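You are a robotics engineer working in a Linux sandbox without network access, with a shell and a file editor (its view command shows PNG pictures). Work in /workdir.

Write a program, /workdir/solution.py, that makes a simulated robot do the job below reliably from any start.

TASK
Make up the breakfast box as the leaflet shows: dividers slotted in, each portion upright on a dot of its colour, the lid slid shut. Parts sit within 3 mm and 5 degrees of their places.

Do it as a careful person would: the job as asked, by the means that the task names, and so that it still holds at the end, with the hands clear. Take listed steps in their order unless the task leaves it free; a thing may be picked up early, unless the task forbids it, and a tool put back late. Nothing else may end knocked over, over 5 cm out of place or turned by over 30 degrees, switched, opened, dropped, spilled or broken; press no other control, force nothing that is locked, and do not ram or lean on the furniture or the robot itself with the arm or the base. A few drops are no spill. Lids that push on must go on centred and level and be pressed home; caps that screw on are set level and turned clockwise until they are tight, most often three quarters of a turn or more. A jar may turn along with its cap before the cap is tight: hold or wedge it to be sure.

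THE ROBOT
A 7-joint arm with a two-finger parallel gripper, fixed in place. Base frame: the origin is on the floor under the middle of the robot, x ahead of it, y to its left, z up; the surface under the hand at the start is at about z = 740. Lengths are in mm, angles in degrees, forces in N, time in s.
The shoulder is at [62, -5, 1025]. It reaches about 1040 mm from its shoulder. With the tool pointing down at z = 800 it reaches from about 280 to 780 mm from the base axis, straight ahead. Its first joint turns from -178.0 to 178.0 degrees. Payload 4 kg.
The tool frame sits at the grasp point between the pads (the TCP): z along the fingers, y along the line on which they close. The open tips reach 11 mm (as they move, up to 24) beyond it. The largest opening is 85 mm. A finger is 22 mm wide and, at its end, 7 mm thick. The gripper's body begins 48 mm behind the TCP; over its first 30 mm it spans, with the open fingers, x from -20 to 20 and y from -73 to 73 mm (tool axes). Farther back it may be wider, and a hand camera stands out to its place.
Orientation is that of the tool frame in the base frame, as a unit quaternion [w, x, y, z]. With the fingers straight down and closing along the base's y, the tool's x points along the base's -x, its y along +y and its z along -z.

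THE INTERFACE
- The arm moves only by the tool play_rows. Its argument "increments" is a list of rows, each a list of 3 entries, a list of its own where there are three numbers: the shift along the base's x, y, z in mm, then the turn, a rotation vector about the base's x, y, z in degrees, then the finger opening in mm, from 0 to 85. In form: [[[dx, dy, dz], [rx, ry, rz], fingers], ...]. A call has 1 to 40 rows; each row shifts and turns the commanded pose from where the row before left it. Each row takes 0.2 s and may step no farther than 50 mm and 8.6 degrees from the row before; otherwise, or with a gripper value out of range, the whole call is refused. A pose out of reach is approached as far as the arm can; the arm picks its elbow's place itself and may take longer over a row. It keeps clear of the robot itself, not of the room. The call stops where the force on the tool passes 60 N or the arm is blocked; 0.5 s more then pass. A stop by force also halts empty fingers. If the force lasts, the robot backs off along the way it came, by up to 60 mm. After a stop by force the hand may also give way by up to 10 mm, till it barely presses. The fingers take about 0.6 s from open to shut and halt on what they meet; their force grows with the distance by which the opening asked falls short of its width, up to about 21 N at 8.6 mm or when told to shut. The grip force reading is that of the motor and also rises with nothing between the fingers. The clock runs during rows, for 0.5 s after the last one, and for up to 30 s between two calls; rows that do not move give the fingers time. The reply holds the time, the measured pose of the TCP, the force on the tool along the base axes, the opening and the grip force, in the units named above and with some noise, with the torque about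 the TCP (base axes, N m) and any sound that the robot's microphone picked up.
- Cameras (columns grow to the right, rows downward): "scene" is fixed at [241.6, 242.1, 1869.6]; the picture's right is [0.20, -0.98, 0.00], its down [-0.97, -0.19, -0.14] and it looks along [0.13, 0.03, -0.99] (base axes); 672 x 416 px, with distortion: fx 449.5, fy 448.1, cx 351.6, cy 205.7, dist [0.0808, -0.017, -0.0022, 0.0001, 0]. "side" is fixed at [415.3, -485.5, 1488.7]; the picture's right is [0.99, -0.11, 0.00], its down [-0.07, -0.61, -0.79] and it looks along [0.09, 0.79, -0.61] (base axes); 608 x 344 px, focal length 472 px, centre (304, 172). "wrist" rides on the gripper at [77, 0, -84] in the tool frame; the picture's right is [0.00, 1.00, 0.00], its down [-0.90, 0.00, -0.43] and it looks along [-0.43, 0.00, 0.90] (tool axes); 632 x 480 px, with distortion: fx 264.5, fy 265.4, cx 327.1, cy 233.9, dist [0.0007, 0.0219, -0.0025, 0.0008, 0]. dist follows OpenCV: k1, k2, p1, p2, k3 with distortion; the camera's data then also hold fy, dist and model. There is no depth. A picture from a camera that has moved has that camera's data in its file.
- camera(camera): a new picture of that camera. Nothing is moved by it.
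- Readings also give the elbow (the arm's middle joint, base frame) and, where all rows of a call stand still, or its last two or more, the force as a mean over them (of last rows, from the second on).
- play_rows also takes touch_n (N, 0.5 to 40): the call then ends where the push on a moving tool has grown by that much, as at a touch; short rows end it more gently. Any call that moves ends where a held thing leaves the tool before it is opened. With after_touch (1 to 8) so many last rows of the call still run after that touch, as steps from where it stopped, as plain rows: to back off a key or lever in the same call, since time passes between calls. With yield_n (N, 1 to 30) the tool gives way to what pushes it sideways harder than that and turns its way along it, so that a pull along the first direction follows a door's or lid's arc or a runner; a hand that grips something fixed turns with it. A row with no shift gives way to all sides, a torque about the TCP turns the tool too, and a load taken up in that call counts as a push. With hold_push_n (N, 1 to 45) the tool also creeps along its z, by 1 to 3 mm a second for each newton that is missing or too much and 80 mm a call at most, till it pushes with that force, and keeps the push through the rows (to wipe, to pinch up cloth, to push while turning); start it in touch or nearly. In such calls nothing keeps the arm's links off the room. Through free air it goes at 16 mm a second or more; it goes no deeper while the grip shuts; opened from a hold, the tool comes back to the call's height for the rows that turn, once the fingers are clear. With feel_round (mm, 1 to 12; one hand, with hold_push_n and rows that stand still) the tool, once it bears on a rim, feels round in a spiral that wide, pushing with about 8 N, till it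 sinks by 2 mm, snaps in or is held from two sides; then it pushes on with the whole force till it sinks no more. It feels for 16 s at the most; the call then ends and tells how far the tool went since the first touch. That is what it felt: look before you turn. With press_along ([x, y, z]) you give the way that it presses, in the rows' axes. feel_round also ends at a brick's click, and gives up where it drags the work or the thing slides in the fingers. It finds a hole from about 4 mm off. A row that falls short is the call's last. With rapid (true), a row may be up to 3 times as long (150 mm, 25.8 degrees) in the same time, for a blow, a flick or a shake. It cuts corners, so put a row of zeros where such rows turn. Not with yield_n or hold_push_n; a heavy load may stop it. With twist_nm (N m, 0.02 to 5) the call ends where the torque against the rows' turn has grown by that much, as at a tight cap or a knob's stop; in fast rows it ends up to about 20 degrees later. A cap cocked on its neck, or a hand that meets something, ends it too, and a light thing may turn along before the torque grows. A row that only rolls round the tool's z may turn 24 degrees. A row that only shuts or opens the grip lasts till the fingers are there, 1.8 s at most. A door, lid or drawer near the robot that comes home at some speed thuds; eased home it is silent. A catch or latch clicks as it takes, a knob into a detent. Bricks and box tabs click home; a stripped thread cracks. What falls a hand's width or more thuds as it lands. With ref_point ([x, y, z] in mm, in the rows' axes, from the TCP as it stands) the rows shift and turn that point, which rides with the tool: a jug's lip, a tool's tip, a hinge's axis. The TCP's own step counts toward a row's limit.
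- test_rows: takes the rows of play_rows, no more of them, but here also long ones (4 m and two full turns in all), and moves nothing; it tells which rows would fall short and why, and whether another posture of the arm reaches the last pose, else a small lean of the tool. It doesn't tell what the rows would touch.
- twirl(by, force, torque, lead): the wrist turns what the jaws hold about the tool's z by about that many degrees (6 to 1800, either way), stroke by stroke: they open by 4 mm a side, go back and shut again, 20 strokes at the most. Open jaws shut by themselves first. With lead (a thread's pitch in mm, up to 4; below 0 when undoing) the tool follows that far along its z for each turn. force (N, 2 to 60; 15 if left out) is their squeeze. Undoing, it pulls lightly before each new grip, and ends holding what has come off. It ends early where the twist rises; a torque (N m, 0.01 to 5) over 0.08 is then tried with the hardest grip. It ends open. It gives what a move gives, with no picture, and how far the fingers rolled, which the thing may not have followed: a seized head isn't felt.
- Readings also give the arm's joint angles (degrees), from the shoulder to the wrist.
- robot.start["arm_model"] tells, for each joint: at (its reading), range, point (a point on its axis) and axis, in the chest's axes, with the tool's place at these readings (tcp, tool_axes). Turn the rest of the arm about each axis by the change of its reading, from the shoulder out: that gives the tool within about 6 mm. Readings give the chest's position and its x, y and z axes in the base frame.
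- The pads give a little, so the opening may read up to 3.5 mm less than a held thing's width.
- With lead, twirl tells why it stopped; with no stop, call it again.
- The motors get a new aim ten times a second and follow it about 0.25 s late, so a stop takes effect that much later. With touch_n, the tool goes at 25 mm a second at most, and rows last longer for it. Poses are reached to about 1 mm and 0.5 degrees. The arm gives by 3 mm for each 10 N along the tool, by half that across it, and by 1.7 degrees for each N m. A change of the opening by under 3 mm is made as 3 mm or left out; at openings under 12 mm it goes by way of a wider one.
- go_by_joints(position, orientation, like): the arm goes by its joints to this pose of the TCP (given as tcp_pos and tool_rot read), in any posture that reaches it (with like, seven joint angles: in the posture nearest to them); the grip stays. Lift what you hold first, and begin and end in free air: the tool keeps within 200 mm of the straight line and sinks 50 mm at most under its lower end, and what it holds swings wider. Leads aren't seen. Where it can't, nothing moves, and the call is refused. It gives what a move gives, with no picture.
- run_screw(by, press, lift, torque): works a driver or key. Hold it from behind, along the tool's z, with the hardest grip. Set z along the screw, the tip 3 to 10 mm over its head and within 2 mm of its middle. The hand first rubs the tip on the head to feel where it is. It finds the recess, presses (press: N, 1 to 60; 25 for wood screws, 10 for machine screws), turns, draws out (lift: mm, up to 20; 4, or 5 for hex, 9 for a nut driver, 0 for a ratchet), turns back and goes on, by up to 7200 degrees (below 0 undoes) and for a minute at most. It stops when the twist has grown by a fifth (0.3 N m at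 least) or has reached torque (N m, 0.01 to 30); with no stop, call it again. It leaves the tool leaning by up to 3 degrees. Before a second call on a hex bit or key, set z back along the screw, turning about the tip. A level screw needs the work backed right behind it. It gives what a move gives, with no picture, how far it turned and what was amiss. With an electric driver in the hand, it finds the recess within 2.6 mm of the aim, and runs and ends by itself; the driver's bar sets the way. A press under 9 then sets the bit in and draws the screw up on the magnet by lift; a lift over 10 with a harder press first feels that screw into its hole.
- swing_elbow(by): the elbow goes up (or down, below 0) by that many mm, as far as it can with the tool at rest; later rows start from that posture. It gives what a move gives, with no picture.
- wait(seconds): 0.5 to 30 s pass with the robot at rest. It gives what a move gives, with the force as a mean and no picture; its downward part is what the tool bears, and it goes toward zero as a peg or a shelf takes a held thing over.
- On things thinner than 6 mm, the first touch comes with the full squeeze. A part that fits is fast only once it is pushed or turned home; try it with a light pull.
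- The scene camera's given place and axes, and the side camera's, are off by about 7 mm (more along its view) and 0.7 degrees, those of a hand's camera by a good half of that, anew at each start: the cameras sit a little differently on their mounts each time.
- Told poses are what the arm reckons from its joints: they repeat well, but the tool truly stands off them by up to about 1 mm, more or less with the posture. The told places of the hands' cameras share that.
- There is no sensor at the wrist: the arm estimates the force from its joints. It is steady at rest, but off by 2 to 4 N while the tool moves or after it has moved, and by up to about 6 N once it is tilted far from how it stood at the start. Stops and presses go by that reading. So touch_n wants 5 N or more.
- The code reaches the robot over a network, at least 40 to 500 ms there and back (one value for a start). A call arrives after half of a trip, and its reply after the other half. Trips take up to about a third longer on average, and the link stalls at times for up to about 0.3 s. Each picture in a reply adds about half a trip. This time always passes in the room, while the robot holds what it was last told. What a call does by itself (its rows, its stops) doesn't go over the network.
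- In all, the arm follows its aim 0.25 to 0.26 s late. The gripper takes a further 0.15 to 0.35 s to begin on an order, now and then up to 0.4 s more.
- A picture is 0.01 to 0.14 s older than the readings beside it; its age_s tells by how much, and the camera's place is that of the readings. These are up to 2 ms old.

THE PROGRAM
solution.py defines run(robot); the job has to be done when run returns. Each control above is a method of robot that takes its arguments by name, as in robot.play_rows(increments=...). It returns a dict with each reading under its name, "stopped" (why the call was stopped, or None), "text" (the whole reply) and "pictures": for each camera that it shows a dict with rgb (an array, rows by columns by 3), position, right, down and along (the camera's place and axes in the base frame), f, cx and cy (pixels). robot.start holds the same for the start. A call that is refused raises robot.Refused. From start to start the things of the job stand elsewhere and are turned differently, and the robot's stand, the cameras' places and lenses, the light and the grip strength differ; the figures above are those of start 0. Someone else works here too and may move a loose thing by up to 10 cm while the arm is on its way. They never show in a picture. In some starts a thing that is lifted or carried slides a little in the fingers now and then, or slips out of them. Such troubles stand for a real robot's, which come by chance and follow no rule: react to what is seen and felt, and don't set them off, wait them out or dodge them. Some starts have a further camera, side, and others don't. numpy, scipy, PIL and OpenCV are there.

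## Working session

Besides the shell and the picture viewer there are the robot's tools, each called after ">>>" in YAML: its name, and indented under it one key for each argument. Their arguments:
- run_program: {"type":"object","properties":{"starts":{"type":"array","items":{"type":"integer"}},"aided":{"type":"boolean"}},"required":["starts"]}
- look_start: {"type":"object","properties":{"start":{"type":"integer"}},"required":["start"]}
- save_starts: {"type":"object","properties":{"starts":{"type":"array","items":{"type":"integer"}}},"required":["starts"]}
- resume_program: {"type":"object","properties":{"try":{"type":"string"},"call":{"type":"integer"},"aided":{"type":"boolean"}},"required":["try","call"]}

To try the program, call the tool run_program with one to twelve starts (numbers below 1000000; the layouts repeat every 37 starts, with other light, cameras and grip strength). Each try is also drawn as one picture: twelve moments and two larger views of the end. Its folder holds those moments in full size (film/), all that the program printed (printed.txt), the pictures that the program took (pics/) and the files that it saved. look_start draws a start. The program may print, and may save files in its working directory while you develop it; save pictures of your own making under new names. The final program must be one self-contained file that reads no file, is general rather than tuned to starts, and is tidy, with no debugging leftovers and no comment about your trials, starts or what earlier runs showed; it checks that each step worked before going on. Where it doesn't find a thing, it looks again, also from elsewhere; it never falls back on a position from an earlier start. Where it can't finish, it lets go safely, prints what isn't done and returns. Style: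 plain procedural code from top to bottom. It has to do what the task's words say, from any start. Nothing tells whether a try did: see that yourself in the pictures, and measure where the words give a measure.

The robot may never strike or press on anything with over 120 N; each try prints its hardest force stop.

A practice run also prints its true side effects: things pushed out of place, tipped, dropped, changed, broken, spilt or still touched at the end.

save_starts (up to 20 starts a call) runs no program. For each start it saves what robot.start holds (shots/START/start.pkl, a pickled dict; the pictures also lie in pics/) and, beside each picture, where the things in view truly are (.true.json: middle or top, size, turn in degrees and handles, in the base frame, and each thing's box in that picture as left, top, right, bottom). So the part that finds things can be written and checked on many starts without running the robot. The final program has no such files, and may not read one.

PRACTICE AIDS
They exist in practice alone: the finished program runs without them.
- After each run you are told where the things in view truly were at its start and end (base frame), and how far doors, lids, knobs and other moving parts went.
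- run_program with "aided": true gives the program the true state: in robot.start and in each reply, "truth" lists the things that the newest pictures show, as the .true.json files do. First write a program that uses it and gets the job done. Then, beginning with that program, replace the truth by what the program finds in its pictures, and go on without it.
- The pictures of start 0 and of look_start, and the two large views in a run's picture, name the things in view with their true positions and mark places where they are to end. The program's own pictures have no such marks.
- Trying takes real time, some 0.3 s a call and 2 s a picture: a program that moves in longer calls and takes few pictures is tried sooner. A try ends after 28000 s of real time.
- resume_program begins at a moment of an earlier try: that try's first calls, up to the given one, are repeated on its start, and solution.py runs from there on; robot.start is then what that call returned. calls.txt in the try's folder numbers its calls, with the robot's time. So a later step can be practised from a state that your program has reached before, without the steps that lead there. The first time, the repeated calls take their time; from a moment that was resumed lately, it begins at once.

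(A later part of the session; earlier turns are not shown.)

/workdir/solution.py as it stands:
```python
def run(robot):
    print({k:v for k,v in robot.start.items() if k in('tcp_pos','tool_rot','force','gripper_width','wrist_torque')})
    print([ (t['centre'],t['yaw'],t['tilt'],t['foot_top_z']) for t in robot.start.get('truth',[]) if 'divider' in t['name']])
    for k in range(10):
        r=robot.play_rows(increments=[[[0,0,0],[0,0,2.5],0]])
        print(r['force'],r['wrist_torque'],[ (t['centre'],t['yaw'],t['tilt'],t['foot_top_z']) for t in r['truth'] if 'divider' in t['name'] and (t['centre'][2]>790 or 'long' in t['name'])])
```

View /workdir/v/a.png

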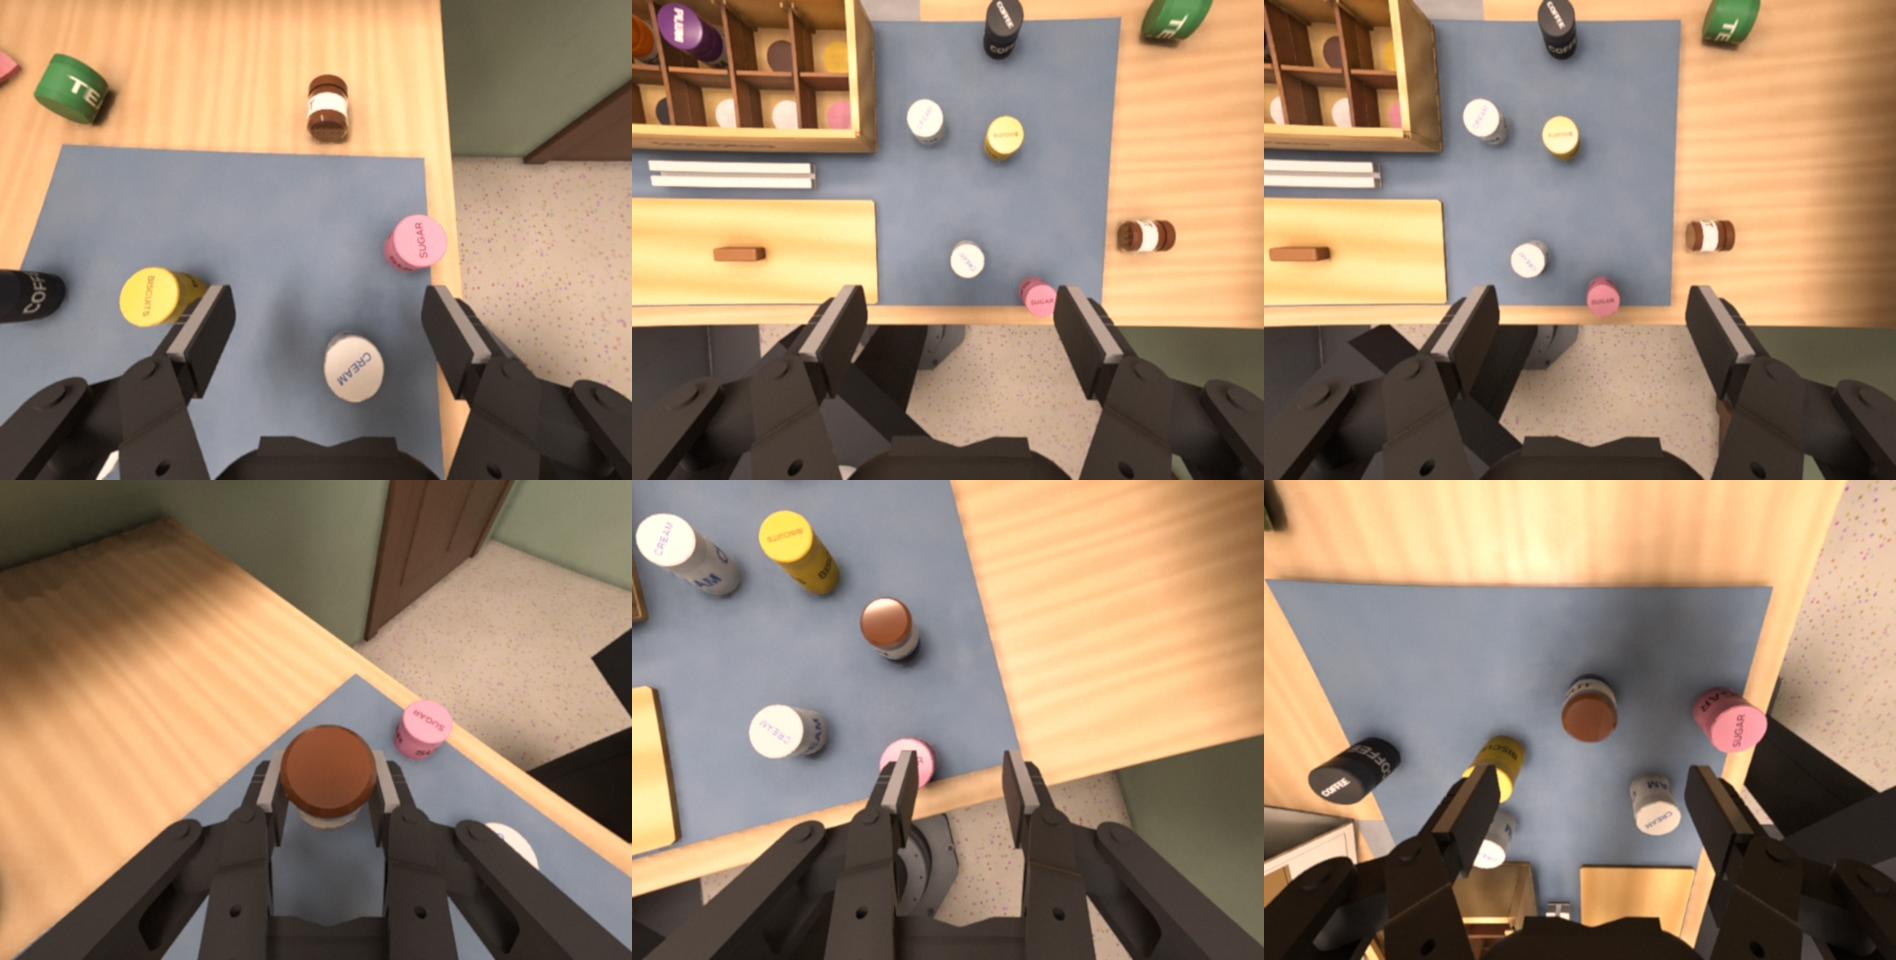

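```bash
cd /workdir && cat build.sh && wc -l src/*.py dev/*.py && cat src/00_head.py src/10_geom.py src/20_arm.py src/25_clear.py
```

```text
#!/bin/sh
# concatenates the source parts (and optionally a dev file that overrides run) into solution.py
cd /workdir; cat src/*.py $@ > solution.py; python3 -m py_compile solution.py
    78 src/00_head.py
    66 src/10_geom.py
   184 src/20_arm.py
    53 src/25_clear.py
   281 src/30_cam.py
   192 src/40_box.py
   116 src/50_dividers.py
   214 src/60_portion_sight.py
   207 src/70_portions.py
   226 src/80_lid.py
    30 src/90_run.py
    46 dev/ba1.py
    46 dev/ba2.py
    48 dev/base.py
    19 dev/d1.py
    18 dev/d2.py
    19 dev/e1.py
    11 dev/g2.py
    14 dev/g3.py
    25 dev/geo.py
    25 dev/l1.py
    11 dev/l2.py
    46 dev/lib.py
     1 dev/lidonly.py
    27 dev/off.py
    71 dev/rec.py
    18 dev/s1.py
    10 dev/t1.py
    35 dev/t10.py
    14 dev/t11.py
    14 dev/t12.py
     8 dev/t13.py
    18 dev/t14.py
    10 dev/t15.py
    21 dev/t16.py
    13 dev/t17.py
    10 dev/t18.py
     5 dev/t19.py
    17 dev/t2.py
    10 dev/t20.py
    10 dev/t21.py
    11 dev/t22.py
    21 dev/t23.py
    12 dev/t24.py
     9 dev/t25.py
     6 dev/t26.py
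    14 dev/t27.py
    11 dev/t3.py
    17 dev/t30.py
    21 dev/t31.py
     8 dev/t32.py
     7 dev/t33.py
    12 dev/t34.py
     8 dev/t4.py
    11 dev/t5.py
    13 dev/t6.py
     8 dev/t7.py
    13 dev/t8.py
    11 dev/t9.py
  2500 total
"""Make up the breakfast box: dividers, back row, front row, sliding lid.

Lengths are in mm and angles in degrees. Once the box is found, all poses are
in the bench frame: the origin is in the middle of the box's floor as it first
stood, x runs along the box toward the end where the lid goes in, y toward the
back row, z up.
"""
import functools
import itertools
import math
from types import SimpleNamespace

import cv2
import numpy as np
from scipy.ndimage import gaussian_filter1d, map_coordinates
from scipy.optimize import least_squares, linear_sum_assignment
from scipy.spatial.transform import Rotation

# The box and its parts.
FLOOR_IN_BASE = 755.2
MAT, TABLE = -6.0, -15.0
PITCH, DOT_RADIUS = 64.0, 19.0
INNER, WALL = np.array([158.0, 62.0]), 8.0
RIM, SILL = 61.5, 51.5
LONG, SHORT, THICK, HIGH = 315.0, 123.0, 4.0, 34.0
LID, HANDLE = np.array([324.0, 131.0, 5.0]), np.array([48.0, 15.0, 18.0])
GROOVE, LID_PLAY, LID_SHUT = 52.0, 0.8, 4.0
MOUTH = INNER[0] + WALL

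# The dots in the leaflet's order: the back row, then the front row.
COLOURS = ["red", "orange", "purple", "brown", "yellow",
           "green", "black", "white", "white", "pink"]
DOTS = np.array([[(i - 2) * PITCH, side * PITCH / 2, 0.0]
                 for side in (1, -1) for i in range(5)])

# How each dot differs from the wood around it, in lightness, redness and yellowness.
DOT_SHADES = {"red": (-0.38, 0.5, -0.05), "orange": (-0.21, 0.14, 0.3), "purple": (-0.39, 0.09, -0.48),
              "brown": (-0.41, 0.08, -0.11), "yellow": (-0.03, 0.0, 0.3), "green": (-0.44, -0.52, -0.23),
              "black": (-0.85, -0.12, -0.35), "white": (0.32, -0.15, -0.39), "pink": (0.09, 0.13, -0.27)}

# Each surface's palest and deepest tone, against white and the picture's middle lightness.
TONES = {"red": ((0.15, 0.35, 0.13), (-0.7, 1.25, 0.63)), "orange": ((0.3, 0.38, 0.52), (-0.35, 0.66, 1.6)),
         "purple": ((0.1, 0.12, -0.12), (-0.6, 0.5, -0.45)), "brown": ((-0.1, 0.16, 0.16), (-0.75, 0.35, 0.46)),
         "yellow": ((0.35, 0.09, 0.52), (-0.1, 0.15, 1.35)), "green": ((0.1, -0.2, 0.05), (-0.55, -0.6, 0.15)),
         "black": ((-0.1, -0.02, -0.04), (-1.4, 0.03, 0.02)), "white": ((0.75, -0.02, -0.04), (0.2, -0.04, -0.06)),
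         "pink": ((0.5, 0.24, -0.02), (-0.1, 0.39, 0.02)), "mat": ((0.05, -0.13, -0.21), (-0.3, -0.21, -0.33)),
         "wood": ((0.35, 0.11, 0.25), (-0.1, 0.18, 0.4), (0.45, 0.12, 0.38), (-0.5, 0.27, 0.75))}

# The portions: radius and height by colour. Those in JARS have a white label and a rounded foot.
PORTIONS = {"red": (19.0, 46.0), "orange": (19.0, 46.0), "purple": (19.0, 46.0), "brown": (19.0, 46.0),
            "yellow": (18.5, 46.0), "green": (18.5, 44.0), "black": (18.5, 44.0),
            "white": (18.5, 40.0), "pink": (18.5, 40.0)}
JARS = ("red", "orange", "purple", "brown")
ROUNDING = {True: (1.5, 4.0), False: (0.5, 0.5)}
RELEASE = 3.5
PLAIN = 0.024

# The arm.
UPPER_ARM, FOREARM, WRIST_TO_TCP = 420.8, 314.3, 309.5
TRAVEL = 124.0
# Sections of a finger: how far behind the tip, how thick from the pad's face, half the width.
FINGER = ([(back, 7.3, 11.0) for back in np.arange(0, 37, 3.5)]
          + [(back, 13.5, 7.0) for back in np.arange(8, 37, 3.5)]
          + [(40, 17.0, 13), (45, 24.5, 14), (50, 29.0, 14), (55, 33.7, 14), (63, 33.7, 18), (71, 33.7, 20)])
# Spheres round the gripper's body, its camera and the wrist: x, y, z and radius in the tool frame.
BODY = np.array([(0, -20, -68, 24), (0, 20, -68, 24), (0, 0, -105, 44), (0, 0, -140, 48), (0, 0, -190, 52),
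                 (0, 0, -250, 60), (0, 0, -310, 72), (72, 0, -98, 32), (45, 0, -125, 30)], float)
X, Y, Z = np.eye(3)

arm = SimpleNamespace()
bench = SimpleNamespace(dividers=0, packed=0, portions=[None] * len(COLOURS), marks={}, handled=set(),
                        unseated=None, lid=None)


class Trouble(Exception):
    """A step that could not be done."""


# ---------------------------------------------------------------- geometry

def turn(vector):
    return Rotation.from_rotvec(vector, degrees=True).as_matrix()


def turn_of(R):
    return Rotation.from_matrix(R).as_rotvec(degrees=True)


def unit(v):
    return v / np.maximum(np.linalg.norm(v, axis=-1, keepdims=True), 1e-9)


def wrap(angle, period=360.0):
    return (angle + period / 2) % period - period / 2


def heading(v):
    return math.degrees(math.atan2(v[1], v[0]))


def level(angle):
    """The level unit vector with this heading."""
    return np.array([math.cos(math.radians(angle)), math.sin(math.radians(angle)), 0.0])


def angle_between(a, b):
    return math.degrees(math.atan2(np.linalg.norm(np.cross(a, b)), np.dot(a, b)))


def tool_down(yaw, tilt=0.0):
    """Fingers down, the camera toward yaw; a positive tilt points them that way too."""
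    return turn(Z * yaw) @ np.diag([1.0, -1.0, -1.0]) @ turn(Y * tilt)


def pose(p, R):
    return SimpleNamespace(p=np.array(p, float), R=np.array(R, float))


def chain(a, b):
    """Pose b, given in the frame of pose a, in a's own frame of reference."""
    return pose(a.p + a.R @ b.p, a.R @ b.R)


def inverse(a):
    return pose(-a.p @ a.R, a.R.T)


def shifted(a, shift):
    return pose(a.p + shift, a.R)


def nudged(a, x):
    """Pose a, shifted by x[:3] and turned by x[3:6] in its own axes."""
    return chain(a, pose(x[:3], turn(x[3:6])))


def place(a, points):
    return np.asarray(points) @ a.R.T + a.p


def local(a, points):
    return (np.asarray(points) - a.p) @ a.R


# --------------------------------------------------------------------- arm

def start_arm(robot):
    model = robot.start["arm_model"]
    arm.robot = robot
    arm.base = pose(np.zeros(3), np.eye(3))
    arm.shoulder = np.array(robot.start["chest position"]) + [*model["point"][0][:2], model["point"][1][2]]
    arm.opening = 85.0
    arm.camera_error = np.zeros(6)
    arm.gain = np.ones(3, np.float32)
    arm.mounts = []
    arm.held = None
    note(robot.start)
    arm.aim = arm.at
    note_mount(robot.start["pictures"]["wrist"])


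def note(reply):
    w, x, y, z = reply["tool_rot"]
    arm.reading = reply
    arm.at = chain(arm.base, pose(reply["tcp_pos"], Rotation.from_quat([x, y, z, w]).as_matrix()))
    arm.width = reply["gripper_width"]
    arm.force = arm.base.R @ reply["force"]


def use_frame(frame):
    """Reckon all poses from now on in this frame, which is given in the present one."""
    back = inverse(frame)
    arm.base, arm.aim, arm.at = (chain(back, a) for a in (arm.base, arm.aim, arm.at))


def shoulder():
    return place(arm.base, arm.shoulder)


def raised_arm(tool):
    """The upper arm and the forearm as vectors, with the elbow at its highest; None if out of reach."""
    span = tool.p - WRIST_TO_TCP * tool.R[:, 2] - shoulder()
    length = np.linalg.norm(span)
    if length > UPPER_ARM + FOREARM - 1 or math.hypot(*span[:2]) < 240:
        return None
    along = span / length
    foot = (UPPER_ARM ** 2 - FOREARM ** 2 + length ** 2) / (2 * length)
    upper = foot * along + math.sqrt(UPPER_ARM ** 2 - foot ** 2) * unit(Z - along * along[2])
    return upper, span - upper


def reach_margin(tool):
    """Degrees left to the nearest limit of elbow and wrist with the elbow up; below 0 if out of reach."""
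    z, links = tool.R[:, 2], raised_arm(tool)
    if links is None:
        return -90.0
    upper, fore = links
    elbow, wrist = angle_between(upper, fore), angle_between(fore, z)
    roll = angle_between(np.cross(z, np.cross(fore, z)), tool.R[:, 0])
    twist = angle_between(np.cross(fore, z), np.cross(upper, fore))
    return min(elbow - 28, 135 - elbow, wrist - 20, 108 - wrist, 150 - roll, 130 - twist)


def swing_and_yaw(tool, roll=0.0):
    """The tool's lean and its yaw, the yaw unwrapped so that the last joint lies near roll."""
    z = tool.R[:, 2]
    swing = unit(np.cross(-Z, z)) * angle_between(-Z, z)
    ahead = heading(arm.base.R[:, 0])
    outward = ahead + wrap(heading(tool.p - WRIST_TO_TCP * z - shoulder()) - ahead)
    return swing, outward + roll + wrap(heading(turn(-swing) @ tool.R[:, 0]) - outward - roll)


def play(rows, **options):
    """Play rows of (shift, turn, opening); returns why they were stopped, or None."""
    for first in range(0, len(rows), 40):
        batch = rows[first:first + 40]
        note(arm.robot.play_rows(
            increments=[[(s @ arm.base.R).tolist(), (t @ arm.base.R).tolist(), float(g)] for s, t, g in batch],
            **options))
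        for shift, rotation, arm.opening in batch:
            arm.aim = pose(arm.aim.p + shift, turn(rotation) @ arm.aim.R)
        stopped = arm.reading["stopped"]
        if stopped:
            arm.aim = arm.at
        if arm.held and ("left the tool" in (stopped or "") or arm.width < arm.held.width - 5):
            name, arm.held = arm.held.name, None
            raise Trouble(f"the {name} slipped out of the fingers")
        if stopped:
            return stopped
    return None


def rows_to(goal, start, opening, step, swivel):
    roll = arm.reading["joint angles"][6]
    swing0, yaw0 = swing_and_yaw(start, roll if start is arm.aim else 0.0)
    swing1, yaw1 = swing_and_yaw(goal)
    count = max(1, math.ceil(np.linalg.norm(goal.p - start.p) / step),
                math.ceil((abs(yaw1 - yaw0) + np.linalg.norm(swing1 - swing0)) / swivel))
    path = [turn(swing0 + (swing1 - swing0) * k) @ tool_down(yaw0 + (yaw1 - yaw0) * k)
            for k in np.linspace(0, 1, count + 1)]
    return [((goal.p - start.p) / count, turn_of(b @ a.T), opening) for a, b in zip(path, path[1:])]


def move(*goals, opening=None, step=40.0, swivel=8.0, **options):
    """Move the tool through these poses along straight lines; returns why it was stopped, or None."""
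    opening = arm.opening if opening is None else opening
    rows = []
    for start, goal in zip((arm.aim, *goals), goals):
        rows += rows_to(goal, start, opening, step, swivel)
    return play(rows, **options)


def raise_elbow():
    """Keep the elbow up, away from the furniture."""
    links = raised_arm(arm.aim)
    if links:
        sag = (shoulder() + links[0] - place(arm.base, arm.reading["elbow"]))[2]
        if sag > 12:
            note(arm.robot.swing_elbow(by=float(sag)))


def travel(goal, opening=None):
    """Go up, across and down to a pose."""
    height = max(TRAVEL, min(arm.aim.p[2], goal.p[2]))
    way = [shifted(a, Z * (height - a.p[2])) for a in (arm.aim, goal) if a.p[2] < height - 1]
    if np.linalg.norm(goal.p - arm.aim.p) < 12:
        way = []
    stopped = move(*way, goal, opening=opening)
    if stopped:
        raise Trouble(f"the arm did not get where it should: {stopped}")
    raise_elbow()


def set_fingers(opening):
    still = np.zeros(3)
    return play([(still, still, opening)] * 2)


def settle():
    """Let the arm come to rest, and bring the reckoned aim toward the measured pose."""
    note(arm.robot.wait(seconds=0.5))
    error = chain(inverse(arm.aim), arm.at)
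    arm.aim = nudged(arm.aim, 0.3 * np.r_[error.p, turn_of(error.R)])


def lower(goal, height, force):
    """Come straight down to a pose, feeling for a touch over the last of the way; True after a touch."""
    over = max(height, (arm.aim.p - goal.p)[2])
    return bool(move(shifted(goal, Z * over), shifted(goal, Z * height), step=15.0)
                or move(goal, step=4.0, touch_n=force))


def grasp(name, solid, width, opening):
    """Shut the fingers on a thing of this width; solid is its shape in the tool's frame."""
    set_fingers(opening)
    if abs(arm.width - width) > 4.5:
        raise Trouble(f"the {name} was missed")
    arm.held = SimpleNamespace(name=name, width=arm.width, origin=arm.aim, **vars(solid))


def release(gap):
    """Open the fingers by this much and draw them up."""
    opening, arm.held = arm.held.width + gap, None
    set_fingers(opening)
    move(shifted(arm.aim, Z * 40), step=6.0)


def free_hand():
    """Put a held thing back where it was taken, and bring the hand up and open."""
    if arm.held:
        origin = arm.held.origin
        travel(shifted(origin, Z * 70))
        lower(origin, 35.0, 6.0)
        release(6.0)
    move(shifted(arm.aim, Z * max(0.0, TRAVEL - arm.aim.p[2])), step=15.0)
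    set_fingers(85.0)


def tool_for(at):
    """The tool's pose that brings the held thing to this pose."""
    return chain(at, inverse(arm.held.pose))


def tip_reach(opening):
    """How far the fingertips stand out beyond the TCP."""
    return float(np.interp(opening, [0, 20, 40, 60, 85], [23.6, 23.7, 22.0, 18.7, 10.7]))


# --------------------------------------------------------------- clearance

def block(frame, centre, size):
    return SimpleNamespace(pose=chain(frame, pose(centre, np.eye(3))), half=np.array(size) / 2, round=False)


def can(frame, radius, height):
    return SimpleNamespace(pose=frame, half=np.array([radius, radius, height / 2]), round=True)


def held_solids(tool):
    """What the hand holds, with the tool at this pose."""
    if arm.held is None:
        return []
    return [SimpleNamespace(pose=chain(tool, arm.held.pose), half=arm.held.half, round=arm.held.round)]


def distance_to(solid, points):
    inside = local(solid.pose, points)
    if solid.round:
        beyond = np.stack([np.hypot(inside[..., 0], inside[..., 1]), np.abs(inside[..., 2])], -1) - solid.half[1:]
    else:
        beyond = np.abs(inside) - solid.half
    return np.linalg.norm(np.maximum(beyond, 0), axis=-1) + np.minimum(beyond.max(axis=-1), 0)


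@functools.lru_cache(maxsize=None)
def hand_spheres(opening):
    tip = tip_reach(opening)
    fingers = [(x, side * (opening / 2 + out), tip - back, 0.0) for back, thick, half in FINGER
               for side in (1, -1) for out in (0.0, thick) for x in np.linspace(-half, half, 5)]
    return np.vstack([fingers, BODY])


def clearance(tool, opening, solids, ground=MAT):
    """The least gap between the hand and these solids, the ground, the leaflet, or the walls and cabinet."""
    spheres = hand_spheres(opening)
    points, radii = place(tool, spheres[:, :3]), spheres[:, 3]
    x, y, z = points.T
    gaps = [z - np.where(radii > 0, MAT + 20, ground),
            np.where(np.abs(x) < 300, 95.0, 135.0) + 0.2 * np.minimum(z, 350.0) - y,
            x + 520.0,
            np.hypot(np.maximum(560.0 - x, 0), np.maximum(195.0 - z, 0))]
    gaps += [distance_to(solid, points) for solid in solids]
    return float(np.min(np.min(gaps, axis=0) - radii))


def reachable(tool):
    """Whether the arm can take this pose and also go straight up from it to travel."""
    above = shifted(tool, Z * max(0.0, TRAVEL - tool.p[2]))
    return min(reach_margin(tool), reach_margin(above)) > 0 and clearance(above, 85.0, []) > 5
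```

```bash
cd /workdir && cat src/30_cam.py src/40_box.py
```

```text
# ----------------------------------------------------------------- cameras

def told_pose(picture):
    axes = np.array([picture["right"], picture["down"], picture["along"]]).T
    return pose(picture["position"], Rotation.from_matrix(axes).as_matrix())


def note_mount(picture):
    """Average the told place of the hand camera on the tool."""
    arm.mounts.append(chain(inverse(arm.at), chain(arm.base, told_pose(picture))))
    arm.mount = pose(np.mean([m.p for m in arm.mounts], axis=0),
                     Rotation.from_matrix([m.R for m in arm.mounts]).mean().as_matrix())


def make_view(picture, on_hand):
    rgb = np.asarray(picture["rgb"], np.float32)[..., :3]
    view = SimpleNamespace(
        rgb=rgb, maps=None, told=told_pose(picture), on_hand=on_hand, width=arm.width,
        focal=np.array([picture["f"], picture.get("fy", picture["f"])]),
        centre=np.array([picture["cx"], picture["cy"]]),
        dist=np.array(picture.get("dist", np.zeros(5)), float))
    return aimed(view, arm.camera_error)


def aimed(view, camera_error):
    """The view with its camera and tool poses in the present frame."""
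    told = chain(arm.base, view.told)
    view.camera = nudged(told, camera_error) if view.on_hand else told
    view.tool = chain(told, inverse(arm.mount)) if view.on_hand else None
    return view


def look():
    settle()
    picture = arm.robot.camera(camera="wrist")["pictures"]["wrist"]
    note_mount(picture)
    return make_view(picture, True)


def project(view, points):
    q = local(view.camera, points)
    depth = np.maximum(q[..., 2], 1e-3)
    x, y = np.clip(q[..., 0] / depth, -1.7, 1.7), np.clip(q[..., 1] / depth, -1.7, 1.7)
    k1, k2, p1, p2, k3 = view.dist
    r = np.minimum(x * x + y * y, 3.0)
    radial = 1 + r * (k1 + r * (k2 + r * k3))
    return view.centre + view.focal * np.stack(
        [x * radial + 2 * p1 * x * y + p2 * (r + 2 * x * x),
         y * radial + 2 * p2 * x * y + p1 * (r + 2 * y * y)], axis=-1)


def in_sight(view, points):
    """Which points lie in the picture and not behind the gripper."""
    uv = project(view, points)
    seen = np.all((uv > 3) & (uv < np.array(view.rgb.shape[1::-1]) - 4), axis=-1)
    if view.on_hand:
        eye = local(view.tool, view.camera.p)
        q = local(view.tool, points)
        for side in np.linspace(-13.0, 13.0, 5):
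            part = (eye[0] - side) / np.maximum(eye[0] - q[..., 0], 1e-3)
            hit = eye + part[..., None] * (q - eye)
            finger = (hit[..., 2] < tip_reach(view.width) + 3) & (np.abs(hit[..., 1]) > view.width / 2 - 2)
            seen &= ~((part < 1) & (finger | (hit[..., 2] < -35)))
    return seen


def seen_past(solids, margin=1.0):
    """A test like in_sight that also leaves out what these solids hide."""
    def usable(view, points):
        seen = in_sight(view, points)
        for solid in solids:
            eye = local(solid.pose, view.camera.p)
            span = local(solid.pose, points) - eye + 1e-6
            near, far = (-solid.half - margin - eye) / span, (solid.half + margin - eye) / span
            enter, leave = np.minimum(near, far).max(axis=-1), np.maximum(near, far).min(axis=-1)
            seen &= (enter > leave) | (enter > 1) | (leave < 0)
        return seen
    return usable


def sample(image, uv):
    where = [uv[..., 1], uv[..., 0]]
    if image.ndim == 2:
        return map_coordinates(image, where, order=1, mode="nearest")
    return np.stack([sample(image[..., c], uv) for c in range(image.shape[2])], axis=-1)


def grid(low, high, cell, height):
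    xs, ys = (np.arange(a, b, cell) for a, b in zip(low, high))
    return np.stack([*np.meshgrid(xs, ys), np.full((len(ys), len(xs)), float(height))], axis=-1)


def plan_view(view, image, points):
    """The image as seen from above on a grid of points, and which of them are in sight."""
    uv = project(view, points).astype(np.float32)
    return cv2.remap(image, uv, None, cv2.INTER_LINEAR), in_sight(view, points)


def shade(rgb):
    """Colours as lightness, redness and yellowness, on a logarithmic scale."""
    r, g, b = np.moveaxis(np.log(np.asarray(rgb, np.float32) + 6), -1, 0)
    return np.stack([(r + g + b) / 3, r - g, (r + g) / 2 - b], axis=-1)


def unshade(tones):
    light, red, yellow = np.moveaxis(tones, -1, 0)
    return np.exp(np.stack([light + red / 2 + yellow / 3, light - red / 2 + yellow / 3, light - 2 * yellow / 3], -1)) - 6


def colour_maps(view):
    """For each kind of surface, how likely it is at each pixel; bright tones clip as they do in the picture."""
    if view.maps is None:
        spread = np.float32([0.2, 0.04, 0.06])
        tone = shade(cv2.GaussianBlur(view.rgb, (0, 0), 0.8) * arm.gain)
        middle = np.median(tone[:260, :, 0])
        pixels = (tone / spread).reshape(-1, 3)
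        likes = {}
        for name, ends in TONES.items():
            tones = np.vstack([np.linspace(pale, deep, 12) + X * (middle + more)
                               for pale, deep in zip(ends[::2], ends[1::2]) for more in (-0.22, 0.0)])
            tones = shade(np.clip(unshade(tones), 0, 255 * arm.gain)) / spread
            gaps = np.min(np.sum(tones ** 2, axis=1)[:, None] - 2 * tones @ pixels.T, axis=0) + np.sum(pixels ** 2, axis=1)
            likes[name] = ((1 + np.maximum(gaps, 0) / 4) ** -3).reshape(tone.shape[:2])
        total = sum(likes.values()) + 0.002
        view.maps = {name: like / total for name, like in likes.items()}
    return view.maps


def mean_plan(views, image_of, points):
    """The mean of the plan views of image_of(view) over the views that see each point."""
    plans = [plan_view(view, image_of(view), points) for view in views]
    return sum(image * seen for image, seen in plans) / np.maximum(sum(seen for _, seen in plans), 1)


def find_edges(view, image, outline, reach, least):
    """For each point of an outline the strongest edge within reach pixels across it.

    In a one-channel image only steps down toward the outside count. Returns the
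    edges' pixels, the outline's normals and which points have an edge.
    """
    points, tangents, outward = outline
    uv = project(view, points)
    normals = unit(project(view, points + 0.5 * tangents) - uv)[:, ::-1] * [1, -1]
    normals *= np.where(np.sum(normals * (project(view, points + 0.5 * outward) - uv), axis=1) < 0, -1, 1)[:, None]
    steps = np.arange(-reach - 2, reach + 2.01, 0.5)
    slope = gaussian_filter1d(sample(image, uv[:, None] + normals[:, None] * steps[:, None]),
                              1.5, axis=1, order=1, mode="nearest") * 2
    strength = np.linalg.norm(slope, axis=2) if image.ndim == 3 else -slope
    peak = (strength[:, 1:-1] >= strength[:, :-2]) & (strength[:, 1:-1] > strength[:, 2:])
    merit = strength[:, 1:-1] * peak * (np.abs(steps[1:-1]) <= reach) * (1 - 0.5 * (steps[1:-1] / reach) ** 2)
    best, rows = merit.argmax(axis=1) + 1, np.arange(len(uv))
    before, top, after = (strength[rows, best + k] for k in (-1, 0, 1))
    offset = steps[best] + 0.25 * np.clip((after - before) / np.maximum(2 * top - before - after, 1e-9), -1, 1)
    found = (merit.max(axis=1) > 0) & (top > least)
    return uv + normals * offset[:, None], normals, found


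def sights_of(views, outline, usable=in_sight, channels=slice(3)):
    """What fit_outline needs of each view; outline(x, eye) gives points, tangents and outward directions."""
    return [(view, view.rgb[..., channels], outline, usable) for view in views]


def fit_outline(sights, spread, reaches, least=2.5):
    """Fit the numbers x of the sights' outlines to the edges in their pictures.

    spread tells how far each number is likely to lie from 0. Returns x and the share
    of the usable outline that has an edge right on it.
    """
    spread = np.asarray(spread, float)
    x = np.zeros(len(spread))
    for reach in reaches:
        edges, expected = [], 0
        for view, image, outline, usable in sights:
            shape = outline(x, view.camera.p)
            seen = usable(view, shape[0]) & shape[2].any(axis=1)
            uv, normals, found = find_edges(view, image, shape, reach, least)
            edges.append((view, outline, uv, normals, found & seen))
            expected += seen.sum()

        def misses(x):
            return np.concatenate([np.sum((project(view, outline(x, view.camera.p)[0]) - uv) * normals, axis=1)[ok]
                                   for view, outline, uv, normals, ok in edges])

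        def residuals(x):
            gaps, scale = misses(x), max(0.5, reach / 4)
            return np.r_[np.sign(gaps) * scale * np.sqrt(np.log1p((gaps / scale) ** 2)), x / spread]

        x = least_squares(residuals, x, x_scale=spread, max_nfev=12).x
    return x, np.sum(np.abs(misses(x)) < 1.0) / (expected + 8)


def line_outline(a, b, outward, spacing):
    a, b = np.array(a, float), np.array(b, float)
    count = max(2, round(np.linalg.norm(b - a) / spacing))
    points = a + (np.arange(count)[:, None] + 0.5) / count * (b - a)
    return points, np.tile(unit(b - a), (count, 1)), np.tile(outward, (count, 1))


def ring_outline(centre, radius, count):
    angles = np.linspace(0, 2 * np.pi, count, endpoint=False)
    outward = np.stack([np.cos(angles), np.sin(angles), np.zeros(count)], axis=1)
    return centre + radius * outward, np.cross(Z, outward), outward


def block_outline(frame, size, eye, spacing):
    """The edges of a block; only those that bound its shape as seen from the eye point outward."""
    eye, half, axes = local(frame, eye), np.asarray(size) / 2, np.eye(3)
    edges = []
    for (i, j, k), a, b in itertools.product(((0, 1, 2), (1, 2, 0), (2, 0, 1)), (1, -1), (1, -1)):
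        outward = a * axes[j] + b * axes[k]
        bounds = (a * eye[j] > half[j]) != (b * eye[k] > half[k])
        edges.append(line_outline((outward - axes[i]) * half, (outward + axes[i]) * half, outward * bounds,
                                  min(spacing, half[i] / 2)))
    return moved_outline(frame, joined(edges))


def joined(outlines):
    return tuple(np.concatenate(parts) for parts in zip(*outlines))


def moved_outline(frame, outline):
    points, tangents, outward = outline
    return place(frame, points), tangents @ frame.R.T, outward @ frame.R.T


def best_matches(maps, patterns, points, yaws):
    """For each cell of a grid the best score and yaw of a pattern laid over the maps.

    Each map has its pattern, an array of (x, y, weight).
    """
    cell = points[0, 1, 0] - points[0, 0, 0]
    height, width = points.shape[:2]
    best = np.full((height, width), -np.inf, np.float32)
    best_yaw = np.zeros_like(best)
    pad = math.ceil(max(np.hypot(p[:, 0], p[:, 1]).max() for p in patterns) / cell) + 1
    maps = [np.pad(m.astype(np.float32), pad) for m in maps]
    for yaw in yaws:
        score = np.zeros_like(best)
        for image, pattern in zip(maps, patterns):
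            spots = np.round(pattern[:, :2] @ turn(Z * yaw)[:2, :2].T / cell).astype(int) + pad
            for (col, row), weight in zip(spots, pattern[:, 2].astype(np.float32)):
                score += weight * image[row:row + height, col:col + width]
        best_yaw[score > best] = yaw
        best = np.maximum(best, score)
    return best, best_yaw


def peak_pose(scores, yaws, points):
    spot = np.unravel_index(scores.argmax(), scores.shape)
    return pose(points[spot], turn(Z * float(yaws[spot]))), float(scores[spot])


def peaks(scores, points, count, apart, least):
    """The grid indices of the highest scores that lie this far apart."""
    scores = scores.copy()
    for _ in range(count):
        spot = np.unravel_index(scores.argmax(), scores.shape)
        if scores[spot] < least:
            return
        yield spot
        scores[np.linalg.norm(points - points[spot], axis=-1) < apart] = -np.inf


def viewpoint(target, distance, yaw, tilt):
    """The tool pose from which the hand camera sees the target a little above its picture's middle."""
    R = tool_down(yaw, tilt)
    gaze = arm.mount.R @ turn(X * 12.0) @ Z
    return pose(target - R @ (distance * gaze + arm.mount.p), R)


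def look_at(target, distance, yaw=90.0, tilt=15.0):
    """Look at a target from the view nearest to the one asked for that the arm can take."""
    changes = itertools.product(range(-180, 180, 10), range(-20, 55, 5), range(0, 121, 20))
    for more, lean, farther in sorted(changes, key=lambda c: abs(c[0]) + 2 * abs(c[1] - tilt) + c[2] / 2):
        tool = viewpoint(np.asarray(target, float), distance + farther, yaw + more, lean)
        if tool.p[2] > 100 and reach_margin(tool) > 2 and clearance(tool, 85.0, []) > 15:
            travel(tool)
            return look()
    raise Trouble("there is no place to look from")


# ----------------------------------------------------------------- the box

def divider_size(index):
    return np.array([SHORT if index else LONG, THICK, HIGH])


def divider_slot(index):
    """Where the long divider (0) and the short ones (1 to 4) belong."""
    if index == 0:
        return chain(bench.box, pose(Z * HIGH / 2, np.eye(3)))
    return chain(bench.box, pose([(index - 2.5) * PITCH, 0, HIGH / 2], turn(Z * 90)))


def box_block():
    return block(bench.box, Z * RIM / 2, (*2 * (INNER + WALL), RIM))


def box_walls():
    (length, width), middle = INNER + WALL / 2, RIM / 2
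    return [block(bench.box, (0, width, middle), (2 * length + WALL, WALL, RIM)),
            block(bench.box, (0, -width, middle), (2 * length + WALL, WALL, RIM)),
            block(bench.box, (-length, 0, middle), (WALL, 2 * width, RIM)),
            block(bench.box, (length, 0, SILL / 2), (WALL, 2 * width, SILL))]


def box_solids():
    """The box's walls and what has been put into it."""
    dividers = [block(divider_slot(index), np.zeros(3), divider_size(index)) for index in range(bench.dividers)]
    portions = [can(chain(bench.box, pose(dot + Z * PORTIONS[colour][1] / 2, np.eye(3))), *PORTIONS[colour])
                for dot, colour in zip(DOTS[:bench.packed], COLOURS)]
    return box_walls() + dividers + portions


@functools.lru_cache(maxsize=None)
def dots_outline():
    return joined([ring_outline(dot, DOT_RADIUS, 24) for dot in DOTS])


def rim_outline(eye):
    """The edges of the box's rim; an outer edge counts only where the wall's outer face is out of view."""
    edges = []
    for side, (more, out) in itertools.product((1, -1), ((0.0, -1), (WALL, 1))):
        (x, y), end = INNER + more, SILL if side > 0 else RIM
        along, across = side * out * ((out < 0) | (side * eye[:2] < (x, y)))
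        edges.append(line_outline((2 - x, side * y, RIM), (x - 8, side * y, RIM), Y * across, 4.0))
        edges.append(line_outline((side * x, 6 - y, end), (side * x, y - 6, end), X * along, 3.0))
    return joined(edges)


def spot_box(view, low, high, height, yaws):
    """The box's rough pose from its pattern of dots, and about how many dots bear it out."""
    points = grid(low, high, 4.0, height)
    image, seen = plan_view(view, cv2.blur(view.rgb, (2, 2)), points)
    image = np.clip(image, 0, 255).astype(np.uint8)
    contrast = shade(cv2.blur(image, (3, 3))) - shade(cv2.medianBlur(image, 19))
    maps = [np.exp(-0.5 * np.sum(((contrast - DOT_SHADES[c]) / [0.2, 0.11, 0.15]) ** 2, axis=-1)) for c in COLOURS]
    maps = [cv2.dilate(cv2.blur(m * seen, (3, 3)), np.ones((3, 3))) for m in maps]
    patterns = [np.array([[x, y, 1.0]]) for x, y, _ in DOTS]
    return peak_pose(*best_matches(maps, patterns, points, yaws), points)


def outward_yaw(point):
    return heading(point - shoulder())


def find_box():
    """Find the box roughly, and set up the bench frame on it."""
    pictures, home = arm.robot.start["pictures"], arm.at
    for swing in (0.0, 45.0, -45.0, 90.0, -90.0, 0.0):
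        if swing:
            spot = turn(Z * swing) @ home.p
            move(pose(spot, tool_down(heading(spot), 20.0)), step=20.0)
            pictures = {name: arm.robot.camera(camera=name)["pictures"][name] for name in pictures}
        found, score = max((spot_box(make_view(picture, name == "wrist"), (-500, -1000), (1100, 1000),
                                     FLOOR_IN_BASE, range(0, 360, 3)) for name, picture in pictures.items()),
                           key=lambda match: match[1])
        if score > 4.5:
            use_frame(found)
            bench.box = pose(np.zeros(3), np.eye(3))
            return
    raise Trouble("the box was not found")


def fit_camera(views):
    """Measure the box and the hand camera's error together; returns the share of the dots' rims that fit."""
    spread = np.array([10, 10, 0.5, 2, 5, 5, 5, 0.5, 0.5, 0.5])

    def as_seen(x, view):
        error = chain(view.camera, inverse(nudged(view.camera, x[4:])))
        return chain(error, on_ground(bench.box, x))

    def dots_in(view):
        return sights_of([view], lambda x, eye: moved_outline(as_seen(x, view), dots_outline()),
                         seen_past(box_walls(), 4.0))[0]

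    def accept(x):
        bench.box = on_ground(bench.box, x)
        arm.camera_error = arm.camera_error + x[4:]
        for view in views:
            aimed(view, arm.camera_error)

    yaws = heading(bench.box.R[:, 0]) + np.arange(-4, 4.1)
    spots = [(view, *spot_box(view, bench.box.p[:2] - (230, 140), bench.box.p[:2] + (230, 140), 0.0, yaws))
             for view in views]

    def misses(x):
        gaps = [(project(view, place(as_seen(x, view), DOTS)) - project(view, place(spot, DOTS))).ravel() / 8
                for view, spot, score in spots if score > 4]
        return np.concatenate([*gaps, x / spread])

    accept(least_squares(misses, np.zeros(10), x_scale=spread, loss="soft_l1").x)
    for reaches in ((10, 7, 4), (3, 2, 2)):
        x, share = fit_outline([dots_in(view) for view in views], spread, reaches, 3.0)
        accept(x)
    return share


def balance_colours(views):
    """Take out the camera's colour cast: the dark dots never clip, and together they are nearly grey."""
    rings = [ring_outline(dot, 10.0, 12)[0] for dot, colour in zip(DOTS, COLOURS)
             if colour in ("purple", "brown", "green", "black")]
    dark = np.mean([np.log(np.median(np.vstack([sample(view.rgb, project(view, ring)) for view in views]), axis=0))
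                    for ring in rings], axis=0)
    arm.gain = np.float32(np.exp(dark.mean() - dark + [0.02, -0.005, -0.015]))


def calibrate():
    """Look at the dots from all round, and put the bench frame on the box as measured."""
    ahead = outward_yaw(np.zeros(3))
    for _ in range(3):
        views = [look_at(bench.box.p, 330.0, ahead, 20.0)]
        bench.box, _ = spot_box(views[0], (-320, -240), (320, 240), 0.0, np.arange(-30, 30.1, 1.5))
        for along, distance, yaw, tilt in ((-60, 260, 110, 15), (0, 240, 50, 0), (0, 220, 0, 20),
                                           (0, 240, -50, 25), (60, 260, -110, 5)):
            views.append(look_at(place(bench.box, X * along), distance, ahead + yaw, tilt))
        if fit_camera(views) > 0.7:
            use_frame(bench.box)
            bench.box = pose(np.zeros(3), np.eye(3))
            balance_colours([aimed(view, arm.camera_error) for view in views])
            return
    raise Trouble("the box's dots were not seen well")


def on_ground(at, x):
    return nudged(at, [*x[:3], 0, 0, x[3]])


def fit_box(views, at):
    """The box's pose fitted to its rim and to the dots that can be seen, and the share of them that fit."""
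    bench.box = at

    def sights_in(view):
        hiding = held_solids(view.tool) + ([block(bench.lid, np.zeros(3), LID)] if bench.lid else [])
        edges = rim_outline(local(at, view.camera.p))
        return (sights_of([view], lambda x, eye: moved_outline(on_ground(at, x), edges), seen_past(hiding), 0)
                + sights_of([view], lambda x, eye: moved_outline(on_ground(at, x), dots_outline()),
                            seen_past(hiding + box_solids(), 3.0)))

    x, share = fit_outline([sight for view in views for sight in sights_in(view)],
                           [2, 2, 0.4 * len(views), 0.7], (12, 7, 3, 2), 3.0)
    return on_ground(at, x), share


def spot_rim(view, near):
    """The box's rough pose from its rim alone, which shows as a light band."""
    points = grid(near.p[:2] - (320, 220), near.p[:2] + (320, 220), 2.0, RIM)
    light, seen = plan_view(view, np.log(view.rgb[..., 0] + 6), points)
    band = np.clip(cv2.blur(light, (3, 3)) - cv2.blur(light, (7, 7)), -0.08, 0.08) * seen
    x, y = INNER + WALL / 2
    pattern = np.array([(along, side, 1.0) for along in np.linspace(-x, x, 28) for side in (y, -y)]
                       + [(-x, across, 1.5) for across in np.linspace(-y, y, 12)])
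    found, _ = peak_pose(*best_matches([band], [pattern], points, heading(near.R[:, 0]) + np.arange(-35, 35.1)), points)
    return shifted(found, Z * (near.p[2] - RIM))


def track_box(view=None):
    """Measure the box, which stands loose, in this view; without one, or if it is not there, look for it."""
    known = bench.box
    if view:
        bench.box, share = fit_box([view], known)
        if share > 0.6:
            return
    for distance, yaw, tilt in ((290.0, 0, 20), (380.0, 40, 25), (380.0, -40, 10)):
        view = look_at(known.p + Z * 30, distance, outward_yaw(known.p) + yaw, tilt)
        for start in (known, spot_rim(view, known)):
            bench.box, share = fit_box([view], start)
            if share > 0.6:
                return
    bench.box = known
    raise Trouble("the box was lost from sight")
```

```bash
cd /workdir && cat src/50_dividers.py
```

```text
# ------------------------------------------------------------ the dividers

def fit_block(views, size, at, spread, reaches, hiding=()):
    """Fit a block to the edges in the views; spread is for its shift and turn in its own axes."""
    sights = sights_of(views, lambda x, eye: block_outline(nudged(at, x), size, eye, 4.0), seen_past(hiding))
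    x, share = fit_outline(sights, spread, reaches)
    return nudged(at, x), share


def spot_divider(views, size):
    """The pose of a divider of this size that stands outside the box, or None."""
    points = grid((-480, -280), (480, 100), 2.5, HIGH - 5)
    plans = [plan_view(view, colour_maps(view)["brown"], points) for view in views]
    walnut = np.min([np.where(seen, image, 1.0) for image, seen in plans], axis=0)
    walnut *= (sum(seen for _, seen in plans) > 0) & (distance_to(box_block(), points) > 4)
    end = size[0] / 2
    pattern = np.array([(x, y, weight / 16) for x in np.linspace(4 - end, end - 4, 16)
                        for y, weight in ((0, 0.8), (-12, -0.3), (12, -0.3))]
                       + [(side * (end + more), 0, -0.02 * np.sign(more)) for side in (1, -1)
                          for more in (-10, -7, -4.5, -2, 2, 4.5, 7, 10)])
    at, score = peak_pose(*best_matches([cv2.GaussianBlur(walnut, (0, 0), 0.6)], [pattern], points,
                                        np.arange(0, 180, 1.0)), points)
    at, share = fit_block(views, size, shifted(at, Z * (2.5 - HIGH / 2)), [4, 2, 1, 0.3, 0.3, 1], (6, 3, 2), [box_block()])
    return at if score > 0.35 and share > 0.5 else None


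def find_divider(index):
    racks = [(0, -110), (-290, -70)]
    for x, y in [racks[index > 0], racks[index == 0], (280, -100), (-200, -180), racks[index > 0]]:
        views = [look_at((x - 20, y - 20, 20), 300.0, 90.0, 18.0), look_at((x + 20, y, 20), 270.0, 70.0, 15.0)]
        at = spot_divider(views, divider_size(index))
        if at:
            return at
    raise Trouble("no divider was found")


def divider_grip(at, slot):
    """The tool's pose on a divider's top edge, such that the arm can take it there and at its slot."""
    for tilt, yaw in itertools.product(range(0, 45, 5), (0.0, 180.0)):
        R = tool_down(yaw, tilt)
        grip = pose(-17.0 * level(yaw) + Z * (HIGH / 2 - 12.0) - R[:, 2] * tip_reach(THICK), R)
        if all(reachable(chain(frame, grip)) for frame in (at, slot)):
            return grip
    raise Trouble("the divider is out of reach")


def take_divider(index):
    size, slot = divider_size(index), divider_slot(index)
    at = bench.unseated or find_divider(index)
    bench.unseated = None
    if at.R[:, 0] @ slot.R[:, 0] < 0:
        at = nudged(at, [0, 0, 0, 0, 0, 180])
    at = pose(at.p, turn(Z * heading(at.R[:, 0])))
    grip = divider_grip(at, slot)
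    travel(shifted(chain(at, grip), Z * 60))
    seen, share = fit_block([look()], size, at, [2 if index else 0.01, 2, 0.3, 0.01, 0.01, 0.5], (6, 3, 2), box_walls())
    if share < 0.5:
        raise Trouble("the divider is no longer where it was")
    tool = chain(seen, grip)
    set_fingers(14.0)
    if lower(tool, 35.0, 8.0):
        raise Trouble("the fingers met something beside the divider")
    grasp("divider", block(inverse(grip), np.zeros(3), size), THICK, 0.0)
    move(shifted(tool, Z * 25), step=6.0)


def measure_held_divider(view):
    seen, share = fit_block([view], 2 * arm.held.half, chain(view.tool, arm.held.pose),
                            [3, 0.5, 0.5, 0.1, 0.5, 0.3], (8, 4, 2))
    debug_held(view, seen, share)
    if share < 0.4:
        raise Trouble("the divider is not seen in the hand")
    arm.held.pose = chain(inverse(view.tool), seen)


def check_divider(index):
    """See from above that a divider sits in its slots."""
    free_hand()
    view = look()
    track_box(view)
    slot = divider_slot(index)
    at, share = fit_block([view], divider_size(index), slot, [0.5, 1, 2, 0.1, 0.5, 0.3], (8, 4, 2), box_solids())
    debug("check", share, local(slot, at.p))
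    if share < 0.4:
        raise Trouble("the divider is not seen in its slots")
    if np.linalg.norm(at.p - slot.p) > 2.8:
        bench.unseated = at
        raise Trouble("the divider does not sit in its slots")


def slot_divider(index):
    """Bring a divider in askew, square it between the walls and lower it into its slots."""
    take_divider(index)
    skew = 25.0 if index else 15.0

    def over_slot(height, yaw):
        return tool_for(nudged(divider_slot(index), [0, 0, height, 0, 0, yaw]))

    skew = max((skew, -skew), key=lambda yaw: reach_margin(over_slot(76, yaw)))
    travel(over_slot(76, skew))
    view = look()
    measure_held_divider(view)
    track_box(view)
    travel(over_slot(76, skew))
    if move(over_slot(43, skew), step=5.0, touch_n=8.0):
        raise Trouble("the divider met the box's rim")
    move(over_slot(43, skew / 2), over_slot(43, 0), swivel=2.5)
    move(over_slot(-1.5, 0), step=3.0, touch_n=14.0)
    if (arm.at.p - over_slot(0, 0).p)[2] > 3:
        move(over_slot(43, 0), over_slot(43, skew), step=5.0, swivel=2.5)
        raise Trouble("the divider did not go down into its slots")
    release(10.0)
    check_divider(index)
    bench.dividers += 1
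```

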